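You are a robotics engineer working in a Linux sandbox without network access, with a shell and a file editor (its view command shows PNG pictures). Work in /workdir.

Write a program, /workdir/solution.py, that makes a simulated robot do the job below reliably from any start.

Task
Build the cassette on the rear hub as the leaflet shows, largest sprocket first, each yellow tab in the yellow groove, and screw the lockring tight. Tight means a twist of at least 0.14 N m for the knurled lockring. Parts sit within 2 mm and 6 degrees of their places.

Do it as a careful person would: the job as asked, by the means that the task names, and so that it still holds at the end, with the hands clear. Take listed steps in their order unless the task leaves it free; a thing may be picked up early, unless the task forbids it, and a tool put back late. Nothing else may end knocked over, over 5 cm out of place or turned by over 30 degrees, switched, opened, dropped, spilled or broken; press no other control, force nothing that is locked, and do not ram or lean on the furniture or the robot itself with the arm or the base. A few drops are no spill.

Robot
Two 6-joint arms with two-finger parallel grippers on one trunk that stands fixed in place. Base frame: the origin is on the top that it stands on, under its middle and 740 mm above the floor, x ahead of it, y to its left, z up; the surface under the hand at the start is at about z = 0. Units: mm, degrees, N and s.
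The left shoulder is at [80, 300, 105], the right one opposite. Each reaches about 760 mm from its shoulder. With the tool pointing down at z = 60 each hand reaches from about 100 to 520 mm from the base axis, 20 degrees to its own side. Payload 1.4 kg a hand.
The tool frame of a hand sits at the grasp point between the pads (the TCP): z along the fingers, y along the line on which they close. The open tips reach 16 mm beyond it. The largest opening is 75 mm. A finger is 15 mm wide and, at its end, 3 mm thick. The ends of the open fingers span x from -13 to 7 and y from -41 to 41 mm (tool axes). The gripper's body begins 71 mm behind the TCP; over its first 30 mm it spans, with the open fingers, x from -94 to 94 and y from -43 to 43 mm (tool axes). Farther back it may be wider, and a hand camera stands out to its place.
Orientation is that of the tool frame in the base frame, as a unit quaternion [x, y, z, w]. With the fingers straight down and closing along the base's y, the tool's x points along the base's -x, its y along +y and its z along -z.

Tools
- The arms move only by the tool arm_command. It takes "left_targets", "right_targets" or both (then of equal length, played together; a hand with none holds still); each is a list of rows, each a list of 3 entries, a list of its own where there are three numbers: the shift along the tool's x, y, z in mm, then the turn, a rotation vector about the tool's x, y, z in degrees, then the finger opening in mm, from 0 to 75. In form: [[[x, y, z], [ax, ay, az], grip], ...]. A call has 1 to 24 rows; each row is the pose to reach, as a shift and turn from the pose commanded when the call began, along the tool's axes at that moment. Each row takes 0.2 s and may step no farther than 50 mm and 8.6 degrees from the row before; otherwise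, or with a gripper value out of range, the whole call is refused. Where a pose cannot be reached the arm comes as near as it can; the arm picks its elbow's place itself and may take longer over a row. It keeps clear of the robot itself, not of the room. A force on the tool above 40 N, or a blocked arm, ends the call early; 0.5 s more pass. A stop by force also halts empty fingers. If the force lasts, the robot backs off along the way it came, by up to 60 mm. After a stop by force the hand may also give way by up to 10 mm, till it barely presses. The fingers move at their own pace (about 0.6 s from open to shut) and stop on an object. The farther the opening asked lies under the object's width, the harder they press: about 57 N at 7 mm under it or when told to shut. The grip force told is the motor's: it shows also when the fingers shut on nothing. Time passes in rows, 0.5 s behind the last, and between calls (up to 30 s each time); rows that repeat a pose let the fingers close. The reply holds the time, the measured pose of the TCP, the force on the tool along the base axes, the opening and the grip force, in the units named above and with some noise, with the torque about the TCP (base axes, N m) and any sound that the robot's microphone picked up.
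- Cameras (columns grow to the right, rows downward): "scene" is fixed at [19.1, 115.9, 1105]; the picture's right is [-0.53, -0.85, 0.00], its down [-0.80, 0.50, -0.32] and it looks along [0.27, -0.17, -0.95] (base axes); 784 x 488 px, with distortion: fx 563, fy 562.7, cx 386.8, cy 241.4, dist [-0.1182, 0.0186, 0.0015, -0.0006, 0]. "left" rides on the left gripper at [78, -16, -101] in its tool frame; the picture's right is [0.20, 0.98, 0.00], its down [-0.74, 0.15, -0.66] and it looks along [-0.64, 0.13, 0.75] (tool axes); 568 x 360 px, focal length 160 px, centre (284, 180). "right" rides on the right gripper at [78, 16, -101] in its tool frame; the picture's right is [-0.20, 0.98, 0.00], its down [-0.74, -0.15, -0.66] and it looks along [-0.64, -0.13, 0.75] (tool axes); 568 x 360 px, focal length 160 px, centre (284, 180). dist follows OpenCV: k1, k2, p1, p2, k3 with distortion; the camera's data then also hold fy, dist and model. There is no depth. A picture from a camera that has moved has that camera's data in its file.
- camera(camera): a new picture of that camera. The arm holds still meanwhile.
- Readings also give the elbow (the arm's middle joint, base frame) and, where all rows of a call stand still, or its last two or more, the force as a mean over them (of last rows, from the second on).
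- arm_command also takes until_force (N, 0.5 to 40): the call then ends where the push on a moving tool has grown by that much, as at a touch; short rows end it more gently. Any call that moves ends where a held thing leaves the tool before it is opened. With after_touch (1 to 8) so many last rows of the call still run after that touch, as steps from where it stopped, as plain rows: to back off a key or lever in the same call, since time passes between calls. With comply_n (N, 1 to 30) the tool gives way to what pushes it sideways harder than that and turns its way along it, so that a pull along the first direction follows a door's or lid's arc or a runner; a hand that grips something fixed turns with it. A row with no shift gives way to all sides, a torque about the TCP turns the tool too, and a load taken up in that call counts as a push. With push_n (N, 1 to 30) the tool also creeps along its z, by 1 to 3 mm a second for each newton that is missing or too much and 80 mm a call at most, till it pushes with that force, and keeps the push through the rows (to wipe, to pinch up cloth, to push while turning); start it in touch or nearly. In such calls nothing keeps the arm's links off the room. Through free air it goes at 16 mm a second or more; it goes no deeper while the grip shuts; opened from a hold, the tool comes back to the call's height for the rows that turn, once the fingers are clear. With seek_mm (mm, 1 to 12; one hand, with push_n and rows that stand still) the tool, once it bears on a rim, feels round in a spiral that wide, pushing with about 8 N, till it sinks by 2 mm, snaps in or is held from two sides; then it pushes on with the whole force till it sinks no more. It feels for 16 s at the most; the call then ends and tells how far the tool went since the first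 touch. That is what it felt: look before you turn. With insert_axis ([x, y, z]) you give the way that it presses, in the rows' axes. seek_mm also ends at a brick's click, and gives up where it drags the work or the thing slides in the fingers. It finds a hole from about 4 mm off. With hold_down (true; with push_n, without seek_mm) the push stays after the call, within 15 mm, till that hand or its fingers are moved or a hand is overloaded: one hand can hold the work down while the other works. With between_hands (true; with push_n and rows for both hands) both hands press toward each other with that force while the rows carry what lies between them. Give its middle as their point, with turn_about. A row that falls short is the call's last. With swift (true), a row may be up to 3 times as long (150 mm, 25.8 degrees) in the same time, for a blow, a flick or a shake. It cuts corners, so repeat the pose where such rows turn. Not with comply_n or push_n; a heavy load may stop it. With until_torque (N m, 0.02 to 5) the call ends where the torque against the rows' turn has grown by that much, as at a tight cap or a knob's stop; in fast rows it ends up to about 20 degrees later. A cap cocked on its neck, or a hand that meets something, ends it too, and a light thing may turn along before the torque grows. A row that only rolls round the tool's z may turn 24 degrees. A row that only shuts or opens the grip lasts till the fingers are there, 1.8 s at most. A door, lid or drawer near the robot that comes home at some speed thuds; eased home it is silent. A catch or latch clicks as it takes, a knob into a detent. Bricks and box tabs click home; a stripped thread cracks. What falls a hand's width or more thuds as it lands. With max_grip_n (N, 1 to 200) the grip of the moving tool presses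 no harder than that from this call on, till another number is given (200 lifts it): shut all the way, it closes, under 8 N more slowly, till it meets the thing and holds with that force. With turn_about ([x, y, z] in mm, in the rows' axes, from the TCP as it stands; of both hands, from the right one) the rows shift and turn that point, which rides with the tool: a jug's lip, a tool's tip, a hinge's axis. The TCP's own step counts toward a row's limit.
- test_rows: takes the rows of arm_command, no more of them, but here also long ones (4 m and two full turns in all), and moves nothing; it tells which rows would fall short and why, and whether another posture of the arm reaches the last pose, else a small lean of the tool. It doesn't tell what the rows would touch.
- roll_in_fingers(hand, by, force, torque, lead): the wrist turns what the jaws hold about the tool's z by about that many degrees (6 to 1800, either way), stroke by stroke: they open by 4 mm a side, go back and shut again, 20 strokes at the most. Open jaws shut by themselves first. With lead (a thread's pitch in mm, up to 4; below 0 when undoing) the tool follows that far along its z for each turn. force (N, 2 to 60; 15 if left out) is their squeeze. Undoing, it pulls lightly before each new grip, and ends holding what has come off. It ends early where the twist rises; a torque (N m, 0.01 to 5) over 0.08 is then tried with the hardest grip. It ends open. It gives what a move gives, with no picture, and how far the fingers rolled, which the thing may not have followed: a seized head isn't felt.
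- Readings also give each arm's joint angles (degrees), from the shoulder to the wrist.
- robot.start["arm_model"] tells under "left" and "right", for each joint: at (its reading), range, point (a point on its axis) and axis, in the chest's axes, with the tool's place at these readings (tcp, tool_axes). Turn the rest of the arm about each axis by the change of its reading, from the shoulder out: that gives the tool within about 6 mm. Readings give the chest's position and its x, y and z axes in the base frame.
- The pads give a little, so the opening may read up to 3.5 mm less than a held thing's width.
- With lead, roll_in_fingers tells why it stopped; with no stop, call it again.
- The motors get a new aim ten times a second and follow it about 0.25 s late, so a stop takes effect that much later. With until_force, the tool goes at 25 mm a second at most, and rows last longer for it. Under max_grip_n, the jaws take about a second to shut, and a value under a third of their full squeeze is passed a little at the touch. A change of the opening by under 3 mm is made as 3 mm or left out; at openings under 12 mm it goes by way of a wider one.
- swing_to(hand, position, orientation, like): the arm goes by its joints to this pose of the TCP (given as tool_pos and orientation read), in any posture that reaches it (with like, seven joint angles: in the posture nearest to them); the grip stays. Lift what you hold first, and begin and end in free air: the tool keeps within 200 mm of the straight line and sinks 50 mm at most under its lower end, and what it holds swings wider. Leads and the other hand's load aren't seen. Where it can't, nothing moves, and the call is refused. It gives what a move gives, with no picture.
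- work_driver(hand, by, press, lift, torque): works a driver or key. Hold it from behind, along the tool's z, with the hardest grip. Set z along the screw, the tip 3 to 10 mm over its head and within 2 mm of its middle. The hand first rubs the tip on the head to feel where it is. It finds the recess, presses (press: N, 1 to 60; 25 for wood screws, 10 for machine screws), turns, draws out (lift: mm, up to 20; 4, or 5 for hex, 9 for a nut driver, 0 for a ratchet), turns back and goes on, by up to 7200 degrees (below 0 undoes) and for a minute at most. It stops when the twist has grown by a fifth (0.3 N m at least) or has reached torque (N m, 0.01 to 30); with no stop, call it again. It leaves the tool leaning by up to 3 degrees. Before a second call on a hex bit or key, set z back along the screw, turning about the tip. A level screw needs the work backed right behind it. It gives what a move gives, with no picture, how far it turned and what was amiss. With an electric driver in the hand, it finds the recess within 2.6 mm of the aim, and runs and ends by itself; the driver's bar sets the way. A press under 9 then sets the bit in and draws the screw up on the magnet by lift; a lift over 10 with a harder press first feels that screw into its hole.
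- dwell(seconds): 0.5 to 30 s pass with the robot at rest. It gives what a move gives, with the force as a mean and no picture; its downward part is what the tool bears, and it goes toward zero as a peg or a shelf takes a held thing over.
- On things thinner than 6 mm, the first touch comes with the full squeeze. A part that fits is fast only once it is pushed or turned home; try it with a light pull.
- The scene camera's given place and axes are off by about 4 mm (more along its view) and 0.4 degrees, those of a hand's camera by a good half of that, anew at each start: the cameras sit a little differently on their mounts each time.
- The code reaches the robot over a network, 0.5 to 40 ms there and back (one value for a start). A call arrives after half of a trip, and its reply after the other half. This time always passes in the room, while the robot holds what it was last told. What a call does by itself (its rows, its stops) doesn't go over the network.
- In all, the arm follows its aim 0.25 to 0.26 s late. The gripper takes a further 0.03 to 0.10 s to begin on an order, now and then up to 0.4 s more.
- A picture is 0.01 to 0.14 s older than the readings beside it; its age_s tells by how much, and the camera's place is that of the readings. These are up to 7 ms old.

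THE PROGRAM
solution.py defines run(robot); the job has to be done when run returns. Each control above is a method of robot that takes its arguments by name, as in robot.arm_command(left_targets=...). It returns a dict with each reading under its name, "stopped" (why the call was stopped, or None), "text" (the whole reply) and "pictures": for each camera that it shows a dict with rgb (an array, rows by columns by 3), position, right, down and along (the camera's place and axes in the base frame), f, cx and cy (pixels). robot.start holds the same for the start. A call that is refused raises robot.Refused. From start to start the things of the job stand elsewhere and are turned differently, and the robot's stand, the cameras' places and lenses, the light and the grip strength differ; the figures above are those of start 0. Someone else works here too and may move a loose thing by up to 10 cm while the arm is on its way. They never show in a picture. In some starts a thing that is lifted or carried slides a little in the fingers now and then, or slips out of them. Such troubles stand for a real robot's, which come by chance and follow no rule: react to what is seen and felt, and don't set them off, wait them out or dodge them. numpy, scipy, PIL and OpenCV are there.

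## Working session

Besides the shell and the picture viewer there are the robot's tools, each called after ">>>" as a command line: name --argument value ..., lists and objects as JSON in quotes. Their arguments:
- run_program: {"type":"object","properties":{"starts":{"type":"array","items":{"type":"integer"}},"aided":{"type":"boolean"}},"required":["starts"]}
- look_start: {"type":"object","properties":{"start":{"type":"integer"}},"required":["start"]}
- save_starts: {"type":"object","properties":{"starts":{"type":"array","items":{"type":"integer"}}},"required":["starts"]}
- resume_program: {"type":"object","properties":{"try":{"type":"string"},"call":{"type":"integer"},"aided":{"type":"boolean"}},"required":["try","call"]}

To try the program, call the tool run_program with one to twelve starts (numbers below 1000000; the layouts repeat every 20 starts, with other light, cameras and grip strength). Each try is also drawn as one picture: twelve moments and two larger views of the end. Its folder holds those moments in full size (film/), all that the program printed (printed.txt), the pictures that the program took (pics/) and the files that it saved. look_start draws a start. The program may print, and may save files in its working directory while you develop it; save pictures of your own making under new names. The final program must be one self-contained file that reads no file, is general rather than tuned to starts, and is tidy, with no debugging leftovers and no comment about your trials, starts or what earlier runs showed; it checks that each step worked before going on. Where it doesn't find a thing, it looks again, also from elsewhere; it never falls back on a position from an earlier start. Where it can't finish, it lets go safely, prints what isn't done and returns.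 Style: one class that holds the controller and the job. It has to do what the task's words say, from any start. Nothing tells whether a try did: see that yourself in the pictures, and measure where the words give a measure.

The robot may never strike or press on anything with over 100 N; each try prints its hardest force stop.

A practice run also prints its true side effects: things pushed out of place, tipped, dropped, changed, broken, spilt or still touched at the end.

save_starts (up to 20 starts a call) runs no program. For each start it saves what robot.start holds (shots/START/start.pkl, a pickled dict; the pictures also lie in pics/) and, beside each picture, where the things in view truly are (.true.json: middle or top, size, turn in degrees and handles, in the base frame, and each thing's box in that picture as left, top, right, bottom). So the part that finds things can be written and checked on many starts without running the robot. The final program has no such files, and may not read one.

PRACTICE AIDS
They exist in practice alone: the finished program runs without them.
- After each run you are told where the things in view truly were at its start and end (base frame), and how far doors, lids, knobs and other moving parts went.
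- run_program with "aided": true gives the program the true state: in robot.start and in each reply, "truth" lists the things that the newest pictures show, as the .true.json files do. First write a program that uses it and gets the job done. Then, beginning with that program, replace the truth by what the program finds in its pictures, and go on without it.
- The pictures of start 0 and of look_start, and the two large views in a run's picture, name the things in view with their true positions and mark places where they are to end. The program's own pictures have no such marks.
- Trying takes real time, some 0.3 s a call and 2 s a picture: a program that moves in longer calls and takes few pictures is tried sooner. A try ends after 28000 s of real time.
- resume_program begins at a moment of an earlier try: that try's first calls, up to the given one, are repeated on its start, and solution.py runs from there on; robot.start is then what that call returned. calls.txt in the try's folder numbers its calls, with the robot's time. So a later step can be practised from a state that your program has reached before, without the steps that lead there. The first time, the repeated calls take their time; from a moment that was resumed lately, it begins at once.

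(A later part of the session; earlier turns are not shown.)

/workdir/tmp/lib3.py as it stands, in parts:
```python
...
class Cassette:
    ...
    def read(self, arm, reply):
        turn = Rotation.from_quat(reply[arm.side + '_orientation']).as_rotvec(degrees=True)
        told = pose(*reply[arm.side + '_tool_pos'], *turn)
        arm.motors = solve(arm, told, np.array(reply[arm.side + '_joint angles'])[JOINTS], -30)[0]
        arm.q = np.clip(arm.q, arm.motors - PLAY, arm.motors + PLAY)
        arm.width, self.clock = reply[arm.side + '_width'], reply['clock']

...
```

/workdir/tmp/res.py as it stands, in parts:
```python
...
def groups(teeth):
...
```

View /workdir/tmp/a.png

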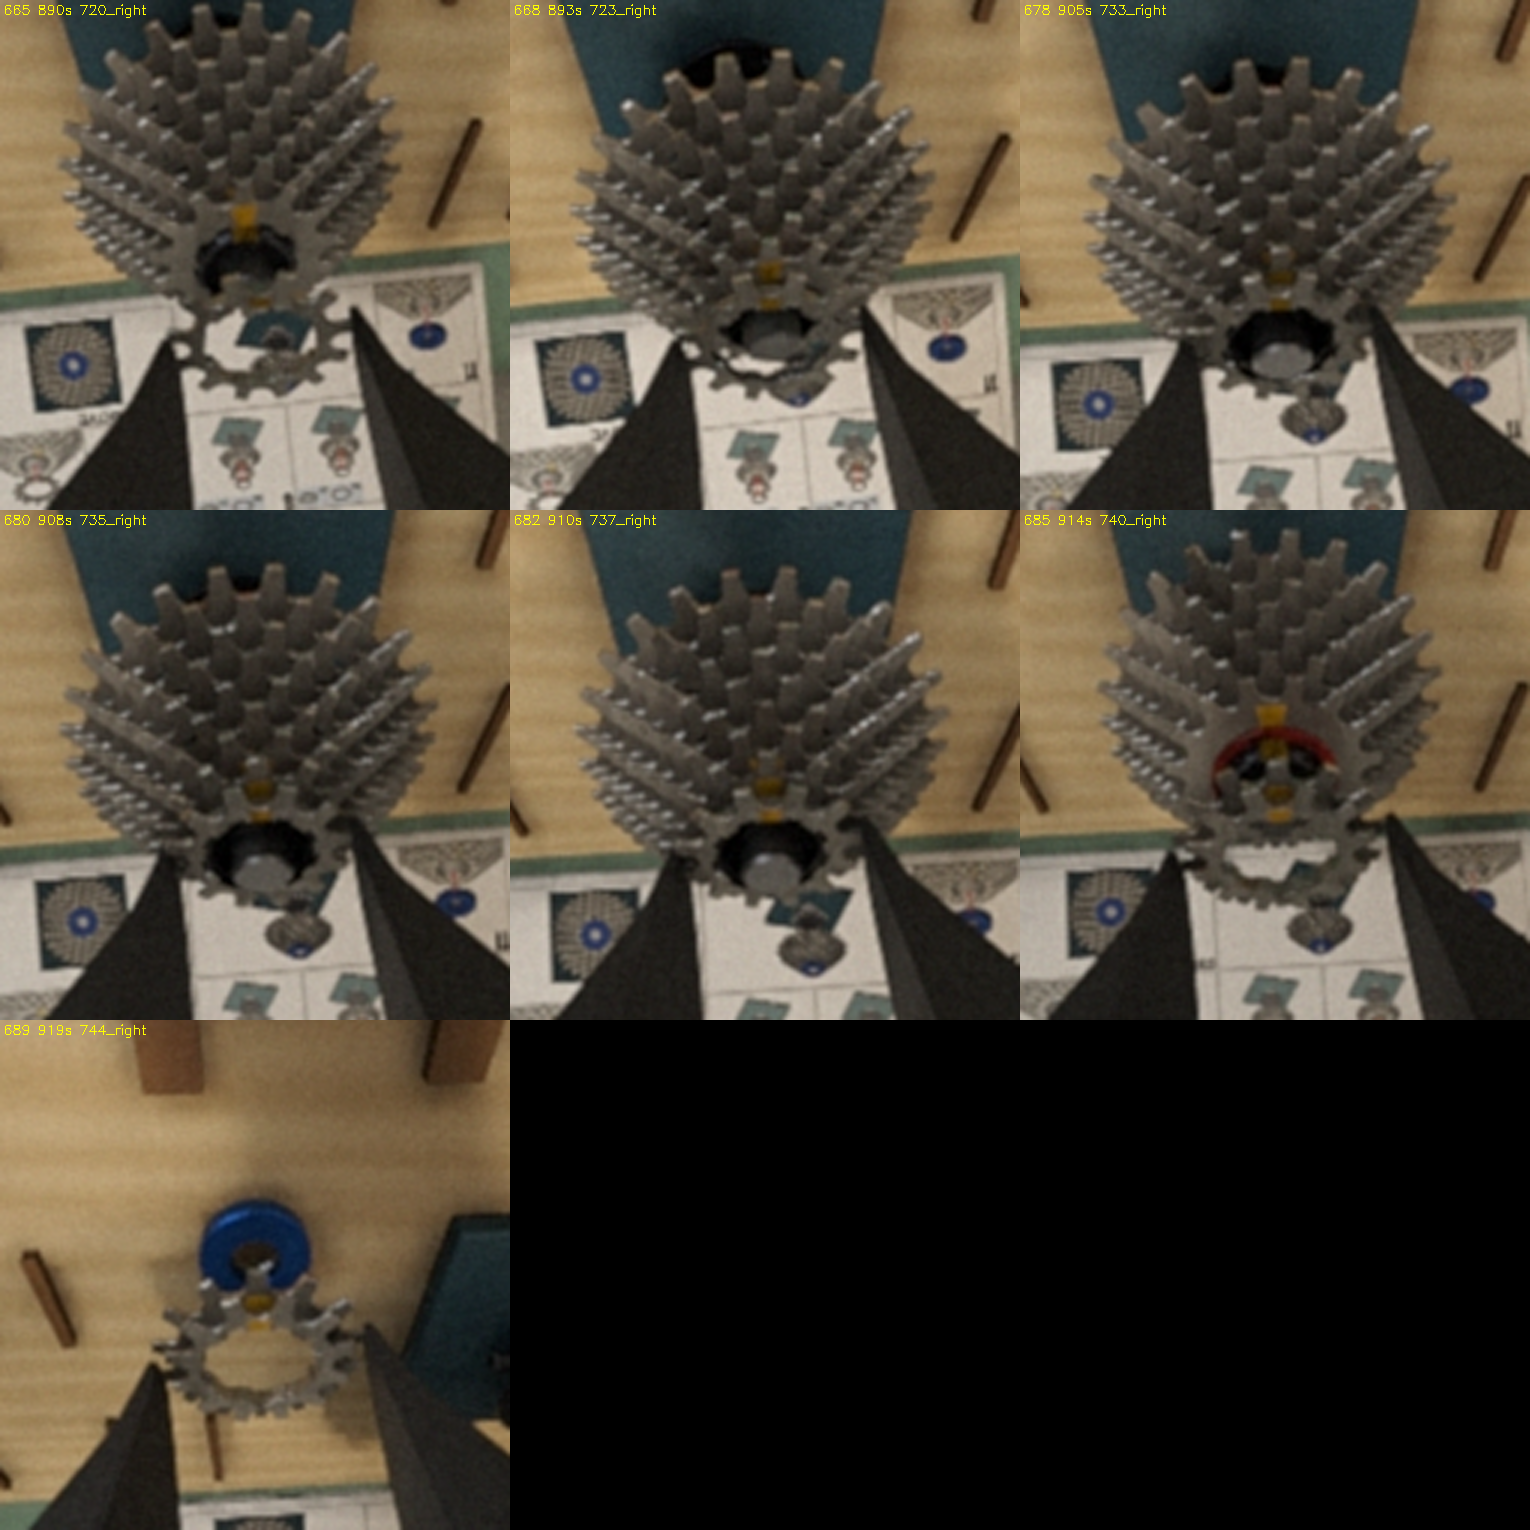

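```bash
cd /workdir; for d in runs/054_* runs/056_*; do echo "$d: $(grep -a -E '^#[0-9]+ 28|^ ?.*#[0-9]+ 28' $d/log.txt | cut -c1-700)"; done
```

```text
runs/054_start100: #29 28 l32,20; g -1.4 p1.5; level -0.4 0.7 -0.1 0.8 6.7; hooked -0.4 0.7 -0.1 0.8 6.7 -0.6 p1.1; rel 15 0.83 -0.1 
runs/054_start101: #40 28 l16,20; g -1.4 p1.1; level 0.7 -0.7 0.9 -0.6 5.5; level -8.1 -1.4 3.7 0.8 6.8; hooked -8.1 -1.4 3.7 0.8 6.8 0.7 p0.8; level 1.2 -0.1 0.2 -0.4 6.0; level -0.5 -0.2 0.4 -0.1 5.0; hooked -0.5 -0.2 0.4 -0.1 5.0 0.4 p0.9; rel 22 0.94 0.4 
runs/054_start102: #40 28 l14,20; g -1.2 p1.7; STOP 57 the held thing left the tool; the ;28-tooth sprocket: it slipped out of the fingers
 spotted 15 431.8 332.5 16.9 y-81 t0 [('430.0 337.0 17.0', -81.0, 0)];#61 28 l14,-100; g -1.2 p1.4; level -0.4 0.3 0.6 0.3 6.8; hooked -0.4 0.3 0.6 0.3 6.8 0.0 p1.3; rel 23 0.78 -0.3 
runs/054_start103: #32 28 l32,20; g -1.3 p1.5; level -0.7 -0.9 0.7 0.4 5.7; hooked -0.7 -0.9 0.7 0.4 5.7 -0.2 p0.8; rel 16 0.85 -0.4 
runs/054_start104: #29 28 l14,20; g -1.0 p2.0; level -0.2 0.3 0.0 -0.8 7.6; hooked -0.2 0.3 0.0 -0.8 7.6 0.3 p1.7; rel 15 0.95 -0.7 
runs/054_start105: #32 28 l24,20; g -1.3 p1.5; STOP 74 the held thing left the tool; the ;28-tooth sprocket: it slipped out of the fingers
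 other 0.30 -4.5 -0.5 0.7 11.6 -3.4 -3.2; spotted 18 419.7 -68.6 30.6 y262 t27 [('369.0 -73.0 127.0', -66.0, 68)];#92 28 l38,60;28-tooth sprocket: it was not where it had been seen
 spotted 30 422.1 -406.5 11.5 y248 t5 [('368.0 -73.0 127.0', -71.0, 67)];#134 28 r14,100; g -3.0 p1.0; g -2.9 p1.4;28-tooth sprocket: it has slid in the fingers
 spotted 39 430.5 232.5 1.9 y-77 t7 [('404.0 -71.0 60.0', -78.0, 59)];#175 28 l14,60 rescue; g -10.2 p-6.0;28-tooth sprocket: it was not where it had been seen
 spotted 47 451.8 221.9 6.0 y-78 t5 [('404.0 -71.0 59.0', -80.0, 59)];#217 28 l14,20 rescue; g -10.2 p-7.3; g -10.2 p-6.9; g -10.4 p-7.4; g -10.2 p-6.9;28-tooth sprocket: the grip was not good
#321 28 l14,-20 rescue;28-tooth sprocket: it was not where it had been seen
 spotted 60 436.5 249.3 5.9 y-73 t3 [('405.0 -71.0 59.0', -79.0, 58)];#330 28 l14,-140 rescue; g -10.1 p-12.5; g -10.1 p-12.0; g -9.3 p-12.5; g -9.4 p-12.6;28-tooth sprocket: the grip was not good
#357 28 l14,-100 rescue;28-tooth sprocket: it was not where it had been seen
 spotted 73 445.7 272.4 3.0 y-69 t7 [('405.0 -71.0 59.0', -79.0, 58)];#365 28 l14,-60 rescue; g -2.0 p-1.2; g -2.9 p-2.5; g -3.2 p-2.6; g -3.2 p-1.4;28-tooth sprocket: the grip was not good
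#430 28 l14,100 rescue; g -10.4 p-9.1;28-tooth sprocket: it was not where it had been seen
runs/054_start106: #29 28 l24,20; g -1.3 p1.0; level -0.5 -0.4 1.4 -4.8 5.4; hooked -0.5 -0.4 1.4 -4.8 5.4 -0.2 p1.1; level -0.8 -0.9 1.4 0.2 6.2; hooked -0.8 -0.9 1.4 0.2 6.2 -0.2 p1.1; rel 17 0.92 -0.5 
runs/054_start107: #29 28 l26,20; g -1.2 p1.1; level 0.6 0.7 1.1 -7.9 5.3; level -8.6 -4.2 7.1 0.6 6.3; hooked -8.6 -4.2 7.1 0.6 6.3 0.9 p1.2; level -0.2 -0.9 0.7 0.8 6.4; hooked -0.2 -0.9 0.7 0.8 6.4 -0.5 p1.0; rel 18 0.82 -0.4 
runs/054_start109: #37 28 l16,20; g -1.1 p1.4; level -0.1 -0.6 1.0 1.0 6.9; hooked -0.1 -0.6 1.0 1.0 6.9 -0.2 p1.1; rel 17 0.90 -0.7 
runs/054_start111: #29 28 l14,-20 rescue; g -1.1 p1.5; spotted 13 417.8 276.8 16.9 y-82 t0 [('422.0 285.0 17.0', -81.0, 0)];#50 28 l14,-60 rescue; g -1.1 p2.0; spotted 19 417.7 275.3 16.9 y-82 t0 [('421.0 283.0 17.0', -81.0, 0)];#72 28 l14,-20 rescue; g -1.1 p1.9; spotted 25 418.9 274.8 16.9 y-82 t0 [('422.0 282.0 17.0', -81.0, 0)];#93 28 l14,60 rescue; g -1.1 p1.4; spotted 31 417.4 276.0 16.9 y-83 t0 [('420.0 283.0 17.0', -81.0, 0)];#113 28 l14,-20 rescue; g -1.1 p2.1; STOP 127 the held thing left the tool; the ;28-tooth sprocket: it slipped out of the fingers
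 spotted 36 418.4 274.2 16.9 y-81 t0 [('421.0 281.0 17.0', -80.0, 0)];#132 28 l14,20 rescue; g -1.1 p1.7; spotted 42 418.7 275.8 16.9 y-83 t0 [('421.0 283.0 17.0', -82.0, 0)];#153 28 l14,-60 rescue; g -1.1 p2.1; STOP 170 the held thing left the tool; the ;28-tooth sprocket: it slipped out of the fingers
 spotted 47 418.4 275.1 16.9 y-84 t0 [('420.0 282.0 17.0', -83.0, 0)];#174 28 l14,100 rescue; g -1.1 p1.9; spotted 53 417.9 275.9 16.9 y-83 t0 [('419.0 283.0 17.0', -81.0, 0)];#194 28 l14,-100 rescue; g -1.1 p1.6; spotted 59 417.7 275.0 16.9 y-83 t0 [('418.0 283.0 17.0', -81.0, 0)];#213 28 l14,140 rescue; g -1.1 p1.5;TROUBLE the 28-tooth sprocket could not be fitted
runs/054_start113: #28 28 r26,-60; g -1.2 p1.2; level -0.6 -0.5 0.4 0.2 5.3; hooked -0.6 -0.5 0.4 0.2 5.3 0.2 p0.7; rel 15 0.74 -0.3 
runs/054_start118: #32 28 l14,20; g -1.2 p1.7; level -0.5 0.2 0.3 -0.0 7.0; hooked -0.5 0.2 0.3 -0.0 7.0 0.9 p1.5; rel 16 0.91 -0.7 
runs/056_start120: #31 28 l32,20; g -1.3 p2.0; level -0.6 0.2 0.4 0.3 7.0; hooked -0.6 0.2 0.4 0.3 7.0 -0.3 p1.8; rel 15 0.81 -0.1 
runs/056_start121: #46 28 l16,20; g -1.2 p1.9; level -0.3 -0.1 0.7 0.1 7.1; hooked -0.3 -0.1 0.7 0.1 7.1 0.2 p1.7; rel 19 0.90 0.1 
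runs/056_start122: #42 28 l14,20; g -1.3 p2.2; level -0.6 -0.7 2.0 -0.1 6.8; hooked -0.6 -0.7 2.0 -0.1 6.8 0.6 p2.1; rel 18 0.93 2.7 TRUE [([350.0, 20.0, 109.0], -90.0, 8)] want 106.0
runs/056_start123: #38 28 l34,20; g -1.4 p2.1; level -0.3 0.2 0.7 -1.0 7.5; hooked -0.3 0.2 0.7 -1.0 7.5 -0.2 p1.7; rel 17 0.87 -0.2 
runs/056_start124: #31 28 l14,20; g -1.0 p2.3; g -1.0 p1.4; level -0.3 0.1 0.1 0.0 6.1; hooked -0.3 0.1 0.1 0.0 6.1 0.4 p1.1; rel 19 0.93 -0.5 
runs/056_start125: #38 28 l24,20; g -1.2 p2.1; level -0.5 0.4 0.7 -4.3 6.8; level -7.1 -4.7 7.1 0.7 8.1; hooked -7.1 -4.7 7.1 0.7 8.1 0.9 p2.2; level -0.1 -0.8 5.4 0.0 6.9; level -7.6 -2.0 6.9 0.8 7.3; hooked -7.6 -2.0 6.9 0.8 7.3 0.7 p2.2; level -0.3 -0.4 5.4 -1.1 6.9; hooked -0.3 -0.4 5.4 -1.1 6.9 -0.3 p2.3; level -0.6 -2.0 5.9 -0.4 7.4; level -4.4 -0.9 6.2 0.8 6.8; hooked -4.4 -0.9 6.2 0.8 6.8 0.2 p2.3;Trouble: its teeth did not mesh.
 spotted 27 422.8 225.9 16.9 y-83 t0 [('420.0 233.0 17.0', -81.0, 0)];#121 28 l26,20; g -1.2 p1.6; level -0.5 0.0 0.3 0.3 6.0; hooked -0.5 0.0 0.3 0.3 6.0 -0.5 p1.2; rel 35 0.84 -0.6 
runs/056_start126: #31 28 l24,20; g -1.4 p1.8;Trouble: it has slid in the fingers.
 spotted 14 424.4 235.4 16.9 y-82 t0 [('425.0 234.0 17.0', -82.0, 0)];#54 28 l24,20; g -1.4 p1.8; level -0.5 -0.3 0.4 -0.7 6.7; hooked -0.5 -0.3 0.4 -0.7 6.7 -0.1 p1.5; rel 22 0.85 -0.5 
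runs/056_start129: #46 28 l16,20; g -1.2 p2.3; level -0.5 -0.1 1.0 0.1 6.9; hooked -0.5 -0.1 1.0 0.1 6.9 0.3 p2.0; rel 19 0.95 -0.5 
runs/056_start131: #46 28 l16,20; g -1.4 p1.2; level 0.7 -0.2 0.8 -4.5 6.0; level -7.1 -4.0 3.0 0.5 7.0; hooked -7.1 -4.0 3.0 0.5 7.0 0.6 p1.1; level -0.4 -0.2 0.4 -0.1 6.5; hooked -0.4 -0.2 0.4 -0.1 6.5 -0.3 p1.1; rel 22 0.86 -0.5 
runs/056_start133: #30 28 r24,-60; g -1.1 p3.5; g -1.1 p1.4; level 1.7 -0.9 1.1 -0.1 6.2; level -1.8 0.1 1.6 -0.4 5.6; hooked -1.8 0.1 1.6 -0.4 5.6 -0.1 p0.9; level 2.2 -0.4 -0.3 0.7 6.3; level 2.0 -0.4 0.1 1.2 5.5; level -1.1 0.2 1.6 -0.3 5.4; hooked -1.1 0.2 1.6 -0.3 5.4 -0.2 p0.8; level 2.2 -0.2 -0.1 0.3 6.4; level 2.1 -0.3 -0.3 1.0 5.4; level -0.9 0.3 1.5 -0.8 6.3; hooked -0.9 0.3 1.5 -0.8 6.3 0.1 p1.0; rel 28 0.84 -0.2 
runs/056_start137: #46 28 l14,20; g -1.1 p1.9; level -0.5 -0.2 1.0 0.1 7.3; hooked -0.5 -0.2 1.0 0.1 7.3 0.3 p1.7; rel 19 0.97 -0.3 
runs/056_start138: #34 28 l14,20; g -1.0 p2.1; level -0.6 -0.8 1.3 0.0 6.8; level -6.8 -2.4 2.9 0.2 7.9; hooked -6.8 -2.4 2.9 0.2 7.9 0.3 p1.8; level -0.8 -1.7 1.8 -0.0 7.5; level -8.3 -1.2 3.7 -0.1 7.6; hooked -8.3 -1.2 3.7 -0.1 7.6 0.6 p1.7; level -1.0 -1.3 1.8 -0.7 6.7; level -7.6 -1.5 3.5 0.8 8.3; hooked -7.6 -1.5 3.5 0.8 8.3 0.8 p2.0; level -1.2 -0.3 1.5 0.6 6.9; level -7.8 -0.5 2.7 0.2 7.4; hooked -7.8 -0.5 2.7 0.2 7.4 0.7 p2.0;Trouble: its teeth did not mesh.
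 spotted 27 375.4 288.7 16.9 y-81 t0 [('378.0 282.0 17.0', -82.0, 0)];#124 28 l14,20; g -1.0 p2.2; STOP 140 the held thing left the tool; the ;Trouble: it slipped out of the fingers.
 resync 0.3 -0.1 0.5 -0.1 0.1 0.2; spotted 32 382.4 291.2 16.9 y-80 t0 [('384.0 284.0 17.0', -82.0, 0)];#144 28 l14,-100; g -1.0 p1.7; level -0.4 0.2 0.7 -0.2 7.7; hooked -0.4 0.2 0.7 -0.2 7.7 0.0 p1.4; rel 40 0.84 -0.4 
```

```bash
cd /workdir; python - <<'PY'
import re,glob,collections
S=collections.defaultdict(lambda:[0,0,0])
for f in sorted(glob.glob('runs/05[46]_*/log.txt')):
    t=open(f).read()
    for m in re.finditer(r'#(\d+) (\S\S) ([lr])(\d+),(-?\d+)( rescue)?;(.*?)(?=#\d+ |\Z)',t,re.S):
        n,p,a,lean,turn,resc,body=m.groups()
        if resc or p in('lo',): continue
        h=body.count('hooked')
        if not h: continue
        ok='in its place' in body
        k=(p,a,int(lean),int(turn)) if p!='sp' else (p,a,int(lean),0)
        S[k][0]+=1; S[k][1]+=h; S[k][2]+=ok
for k in sorted(S): print(k,'picks %d hooks %d ok %d'%tuple(S[k]))
PY
```

```text
('12', 'l', 14, -20) picks 6 hooks 8 ok 0
('12', 'l', 16, -20) picks 4 hooks 8 ok 0
('12', 'l', 18, -10) picks 1 hooks 1 ok 0
('12', 'r', 14, 10) picks 1 hooks 2 ok 0
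('12', 'r', 14, 20) picks 6 hooks 6 ok 0
('14', 'r', 14, 10) picks 1 hooks 1 ok 0
('14', 'r', 14, 20) picks 8 hooks 9 ok 0
('14', 'r', 14, 30) picks 9 hooks 13 ok 0
('16', 'l', 14, -20) picks 7 hooks 8 ok 0
('16', 'l', 16, -20) picks 4 hooks 4 ok 0
('16', 'r', 14, 30) picks 4 hooks 4 ok 0
('16', 'r', 16, 40) picks 1 hooks 2 ok 0
('16', 'r', 18, 30) picks 1 hooks 1 ok 0
('16', 'r', 18, 60) picks 1 hooks 1 ok 0
('18', 'l', 32, -20) picks 1 hooks 3 ok 0
('18', 'r', 14, -60) picks 8 hooks 14 ok 0
('18', 'r', 14, -20) picks 5 hooks 5 ok 0
('18', 'r', 14, 20) picks 3 hooks 6 ok 0
('18', 'r', 14, 60) picks 8 hooks 14 ok 0
('18', 'r', 14, 100) picks 1 hooks 2 ok 0
('20', 'l', 14, -60) picks 2 hooks 2 ok 0
('20', 'l', 14, 20) picks 5 hooks 5 ok 0
('20', 'l', 16, 20) picks 4 hooks 6 ok 0
('20', 'l', 24, 20) picks 4 hooks 5 ok 0
('20', 'r', 14, -20) picks 2 hooks 2 ok 0
('20', 'r', 26, -20) picks 3 hooks 3 ok 0
('22', 'r', 14, -60) picks 7 hooks 8 ok 0
('22', 'r', 14, -20) picks 9 hooks 9 ok 0
('22', 'r', 14, 60) picks 3 hooks 4 ok 0
('22', 'r', 14, 100) picks 1 hooks 1 ok 0
('24', 'l', 14, 20) picks 7 hooks 7 ok 0
('24', 'l', 16, 20) picks 4 hooks 4 ok 0
('24', 'l', 24, 20) picks 4 hooks 6 ok 0
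('24', 'r', 14, -20) picks 2 hooks 2 ok 0
('24', 'r', 20, 100) picks 1 hooks 2 ok 0
('24', 'r', 22, 100) picks 2 hooks 3 ok 0
('26', 'r', 14, -60) picks 9 hooks 12 ok 0
('26', 'r', 14, -20) picks 12 hooks 12 ok 0
('28', 'l', 14, -100) picks 2 hooks 2 ok 0
('28', 'l', 14, 20) picks 6 hooks 9 ok 0
('28', 'l', 16, 20) picks 5 hooks 7 ok 0
('28', 'l', 24, 20) picks 3 hooks 7 ok 0
('28', 'l', 26, 20) picks 2 hooks 3 ok 0
('28', 'l', 32, 20) picks 3 hooks 3 ok 0
('28', 'l', 34, 20) picks 1 hooks 1 ok 0
('28', 'r', 24, -60) picks 1 hooks 3 ok 0
('28', 'r', 26, -60) picks 1 hooks 1 ok 0
('sp', 'l', 14, 0) picks 25 hooks 25 ok 0
('sp', 'l', 16, 0) picks 10 hooks 13 ok 0
('sp', 'l', 20, 0) picks 2 hooks 2 ok 0
('sp', 'r', 10, 0) picks 3 hooks 3 ok 0
('sp', 'r', 14, 0) picks 82 hooks 93 ok 0
('sp', 'r', 16, 0) picks 2 hooks 2 ok 0
('sp', 'r', 20, 0) picks 17 hooks 17 ok 0
('sp', 'r', 22, 0) picks 1 hooks 1 ok 0
```

```bash
cd /workdir; cat tmp/h.py; echo ------; cat tmp/w.py; echo -----; cat tmp/s.py; cat src/y13.py
```

```text
import sys,re; sys.path.insert(0,'tmp')
from lib3 import *
# h.py run starts [wide|od]: stages of each hook in the dip frame
for s in sys.argv[2].split(','):
    D=loadlog(int(sys.argv[1]),s); L=D['log']; A={x['side']:Bag(**x) for x in D['arms']}; Mv=D['moves']
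    plans=[(int(a),b,c,int(d)) for a,b,c,d in re.findall(r'#(\d+) (\w\w) ([lr]\d+),(-?\d+)',open(glob.glob('runs/%03d_start%s/log.txt'%(int(sys.argv[1]),s))[0]).read())]
    for k in range(3,len(Mv)-3):
        if [len(m[3]) for m in Mv[k:k+3]]!=[4,10,7]: continue
        n,side=Mv[k][:2]; e=[e for e in L if e['n']<n][-1]; nx=[e for e in L if e['n']>n]
        if not e['held'] or not nx or not nx[0]['held']: continue
        p=[p for p in plans if p[0]<n][-1]; wide=p[1].isdigit() and int(p[1])>=18
        if wide!=(sys.argv[3]=='wide'): continue
        H=e['things'][0][1]; th=4.3 if e['held'][:2]=='12' else 2.5 if e['held']=='spacer' else 1.8
        dip=min((-100,-62,-20,20,62,100),key=lambda a:abs(a-p[3])) if p[1]!='sp' else wrap(bearing(A[side].points[0]-H[:3,3])-yaw_of(H))
        f=lambda q,e:(inv(e['things'][0][1]@pose(az=dip))@forward(A[side],q+e['offset'],e['hold']@pose(z=-th))[0])[:3,3]
        print('%2s'%s,n,p[1],p[2],'%4d'%p[3],*['%4.1f %4.1f %4.1f |'%tuple(f(Mv[j][4],e)) for j in range(k-2,k+4)],'=> %4.1f %4.1f %4.1f'%tuple(f(nx[0]['q'],nx[0])))
------
import sys; sys.path.insert(0,'tmp')
from lib3 import *
# w.py run start a:b : held part's underside (hub axes: x towards groove) after each move, and its aim
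D=loadlog(int(sys.argv[1]),sys.argv[2]); a,b=map(int,sys.argv[3].split(':')); L=D['log']; A={x['side']:Bag(**x) for x in D['arms']}
for n,side,q0,aims,q,w,F,T in D['moves']:
    if not a<=n<b: continue
    e=[e for e in L if e['n']<n and e['side']==side][-1]
    if not e['held']: continue
    th=4.3 if e['held'][:2]=='12' else 2.5 if e['held']=='spacer' else 1.8
    H=e['things'][0][1]; f=lambda q:six(inv(H)@forward(A[side],q+e['offset'],e['hold']@pose(z=-th))[0])
    print(n,len(aims),'at',flat(f(q)),'| aim',flat(f(aims[-1])),'| aim-q',flat(aims[-1]-q),'| F',flat(H[:3,:3].T@F),'w',w)
-----
import sys; sys.path.insert(0,'tmp')
from lib3 import *
# s.py run start idx,idx|a:b|tagprefix [scale] [box] [cols]
L=loadlog(int(sys.argv[1]),sys.argv[2])['log']; A=sys.argv[3:]
ids=range(*map(int,A[0].split(':'))) if ':' in A[0] else [i for i,e in enumerate(L) if e['tag'].startswith(A[0])] if A[0][0].isalpha() else [int(i) for i in A[0].split(',')]
sc=float(A[1]) if len(A)>1 else 2; b=[int(x) for x in (A[2] if len(A)>2 else '170,50,400,240').split(',')]
ims=[]
for i in ids:
    if i>=len(L): break
    im=cv2.resize(L[i]['rgb'][b[1]:b[3],b[0]:b[2]],None,fx=sc,fy=sc,interpolation=cv2.INTER_CUBIC); im=(255*(im/255)**.75).astype(np.uint8); cv2.putText(im,'%d %s'%(i,L[i]['tag']),(3,14),0,.5,(255,0,255),1); ims.append(im)
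mont(ims,int(A[3]) if len(A)>3 else 4)
class T(Dev):
    def land(s,plan,out,across,goal):
        arm, tilt = plan.arm, plan.tilt
        q = solve(arm, s.over(plan, out, across, 4, tilt), arm.q, offset=arm.offset)[0] + arm.offset
        lift = np.eye(6)[1] / forward(arm, q, s.underside(plan))[1][2, 1]
        start = forward(arm, q + 4 * lift, s.underside(plan))[0]
        s.go(arm, start @ inv(s.underside(plan)), step=4)
        s.look(arm, s.hub)
        s.settle(arm, start, s.underside(plan), (1, .8, 2, 2, 2, 1))
        for extra in (0,2,4):
            s.play(arm, [arm.q - lift * (s.where(plan)[2] - goal+extra) * n / 4 for n in range(1, 5)], free=False)
            if s.where(plan)[2]<goal+1.5: break
        return s.where(plan)
    def trial(s,plan,v,side):
        arm=plan.arm; D=1.7; plan.tilt=tilt=20 if v==0 else 15
        w=s.land(plan,3.5,2.5*side,2.5) if v==0 else s.land(plan,3.1,0,1)
        below=s.below(plan,arm.hold); end=np.clip(4.6+1.8*below,5.5,8)
        print('V%d'%v,side,'p%.1f'%below,'dn',flat(w[:3]),end=' ')
        if v==0:
            s.press(plan,*np.linspace((*w[:2],3.5,tilt,0,0,1),(2,2.5*side,3.5,tilt,0,3,D),4))
            s.press(plan,*[(1.5,u*side,3,tilt,1.5*(-1)**(n//2),3,D) for n,u in enumerate(np.linspace(2,-2.5,10))])
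            s.press(plan,*[(1,u*side,2,tilt,yaw,3,D) for u,yaw in zip((-1.5,-.5,.5,1.5,1,.5,0),(1.5,1.5,-1.5,-1.5,1,1,0))])
        else:
            s.press(plan,*[(3,u*side,1,tilt,0,P,D) for u,P in zip((1,2,1,0,-1,-2,-1,0,1,0),(0,0,0,0,0,0,1,2,3,3))])
        print('|',flat(s.where(plan)[:3]),end=' ')
        s.press(plan,*np.linspace((1,0,1,tilt,0,2.5,D),(0,0,below-.7,end,0,2.5,D),5))
        for R in (0,4,6):
            if R: s.press(plan,*[(0,0,below-.7+.25*R*abs(r),end,0,r*R*side,2.5,D) for r in (.5,1,1,.5,0,-.5,-1,-1,-.5,0,.15,0)])
            s.look(arm,s.hub); w=s.where(plan); print('=>',flat(w[:5]),end=' ')
            if w[0]<.4: break
        print('p%.1f'%s.below(plan,arm.hold))
        out,across,z,_,tilt,_=w
        s.guide(plan,[(out,across,z,tilt),(out,across,5,tilt),(2,across,8,15)],3)
def run(robot):
    with logged():
        c=resume(robot,RUN,TAG,START); c.__class__=T; c.save=lambda t:0
        try:
            part=c.parts[len(c.stack)]
            for k in range(5):
                plan=c.fetch(part); c.bring(plan); print()
                for v in ((1,1,0),(1,0,1))[k%2]: c.trial(plan,v,(1,-1)[k//2%2])
                c.withdraw(plan.arm)
        finally: c.dump()
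RUN,TAG,START=50,'257',18
```

```bash
cd /workdir; python tmp/p.py 63 225 85 185 2.2 5 200,40,380,200
```

```text
43 86.1 056_left.png [391. 344.  99.]
45 87.3 058_left.png [393. 343.  88.]
49 91.2 063_left.png [392. 346.  88.]
53 98.9 068_left.png [306.  27. 244.]
56 101.2 071_left.png [304.  26. 225.]
65 112.7 082_left.png [327.  34. 216.]
67 115.8 085_left.png [327.  35. 216.]
70 119.1 088_left.png [305.  29. 223.]
84 135.9 104_left.png [327.  35. 215.]
86 139.0 107_left.png [328.  37. 213.]
89 142.8 110_left.png [304.  26. 221.]
98 154.0 120_left.png [328.  36. 213.]
100 157.1 123_left.png [332.  38. 213.]
103 160.3 126_left.png [305.  33. 221.]
117 176.8 142_left.png [327.  37. 212.]
119 179.9 144_left.png [329.  42. 213.]
```

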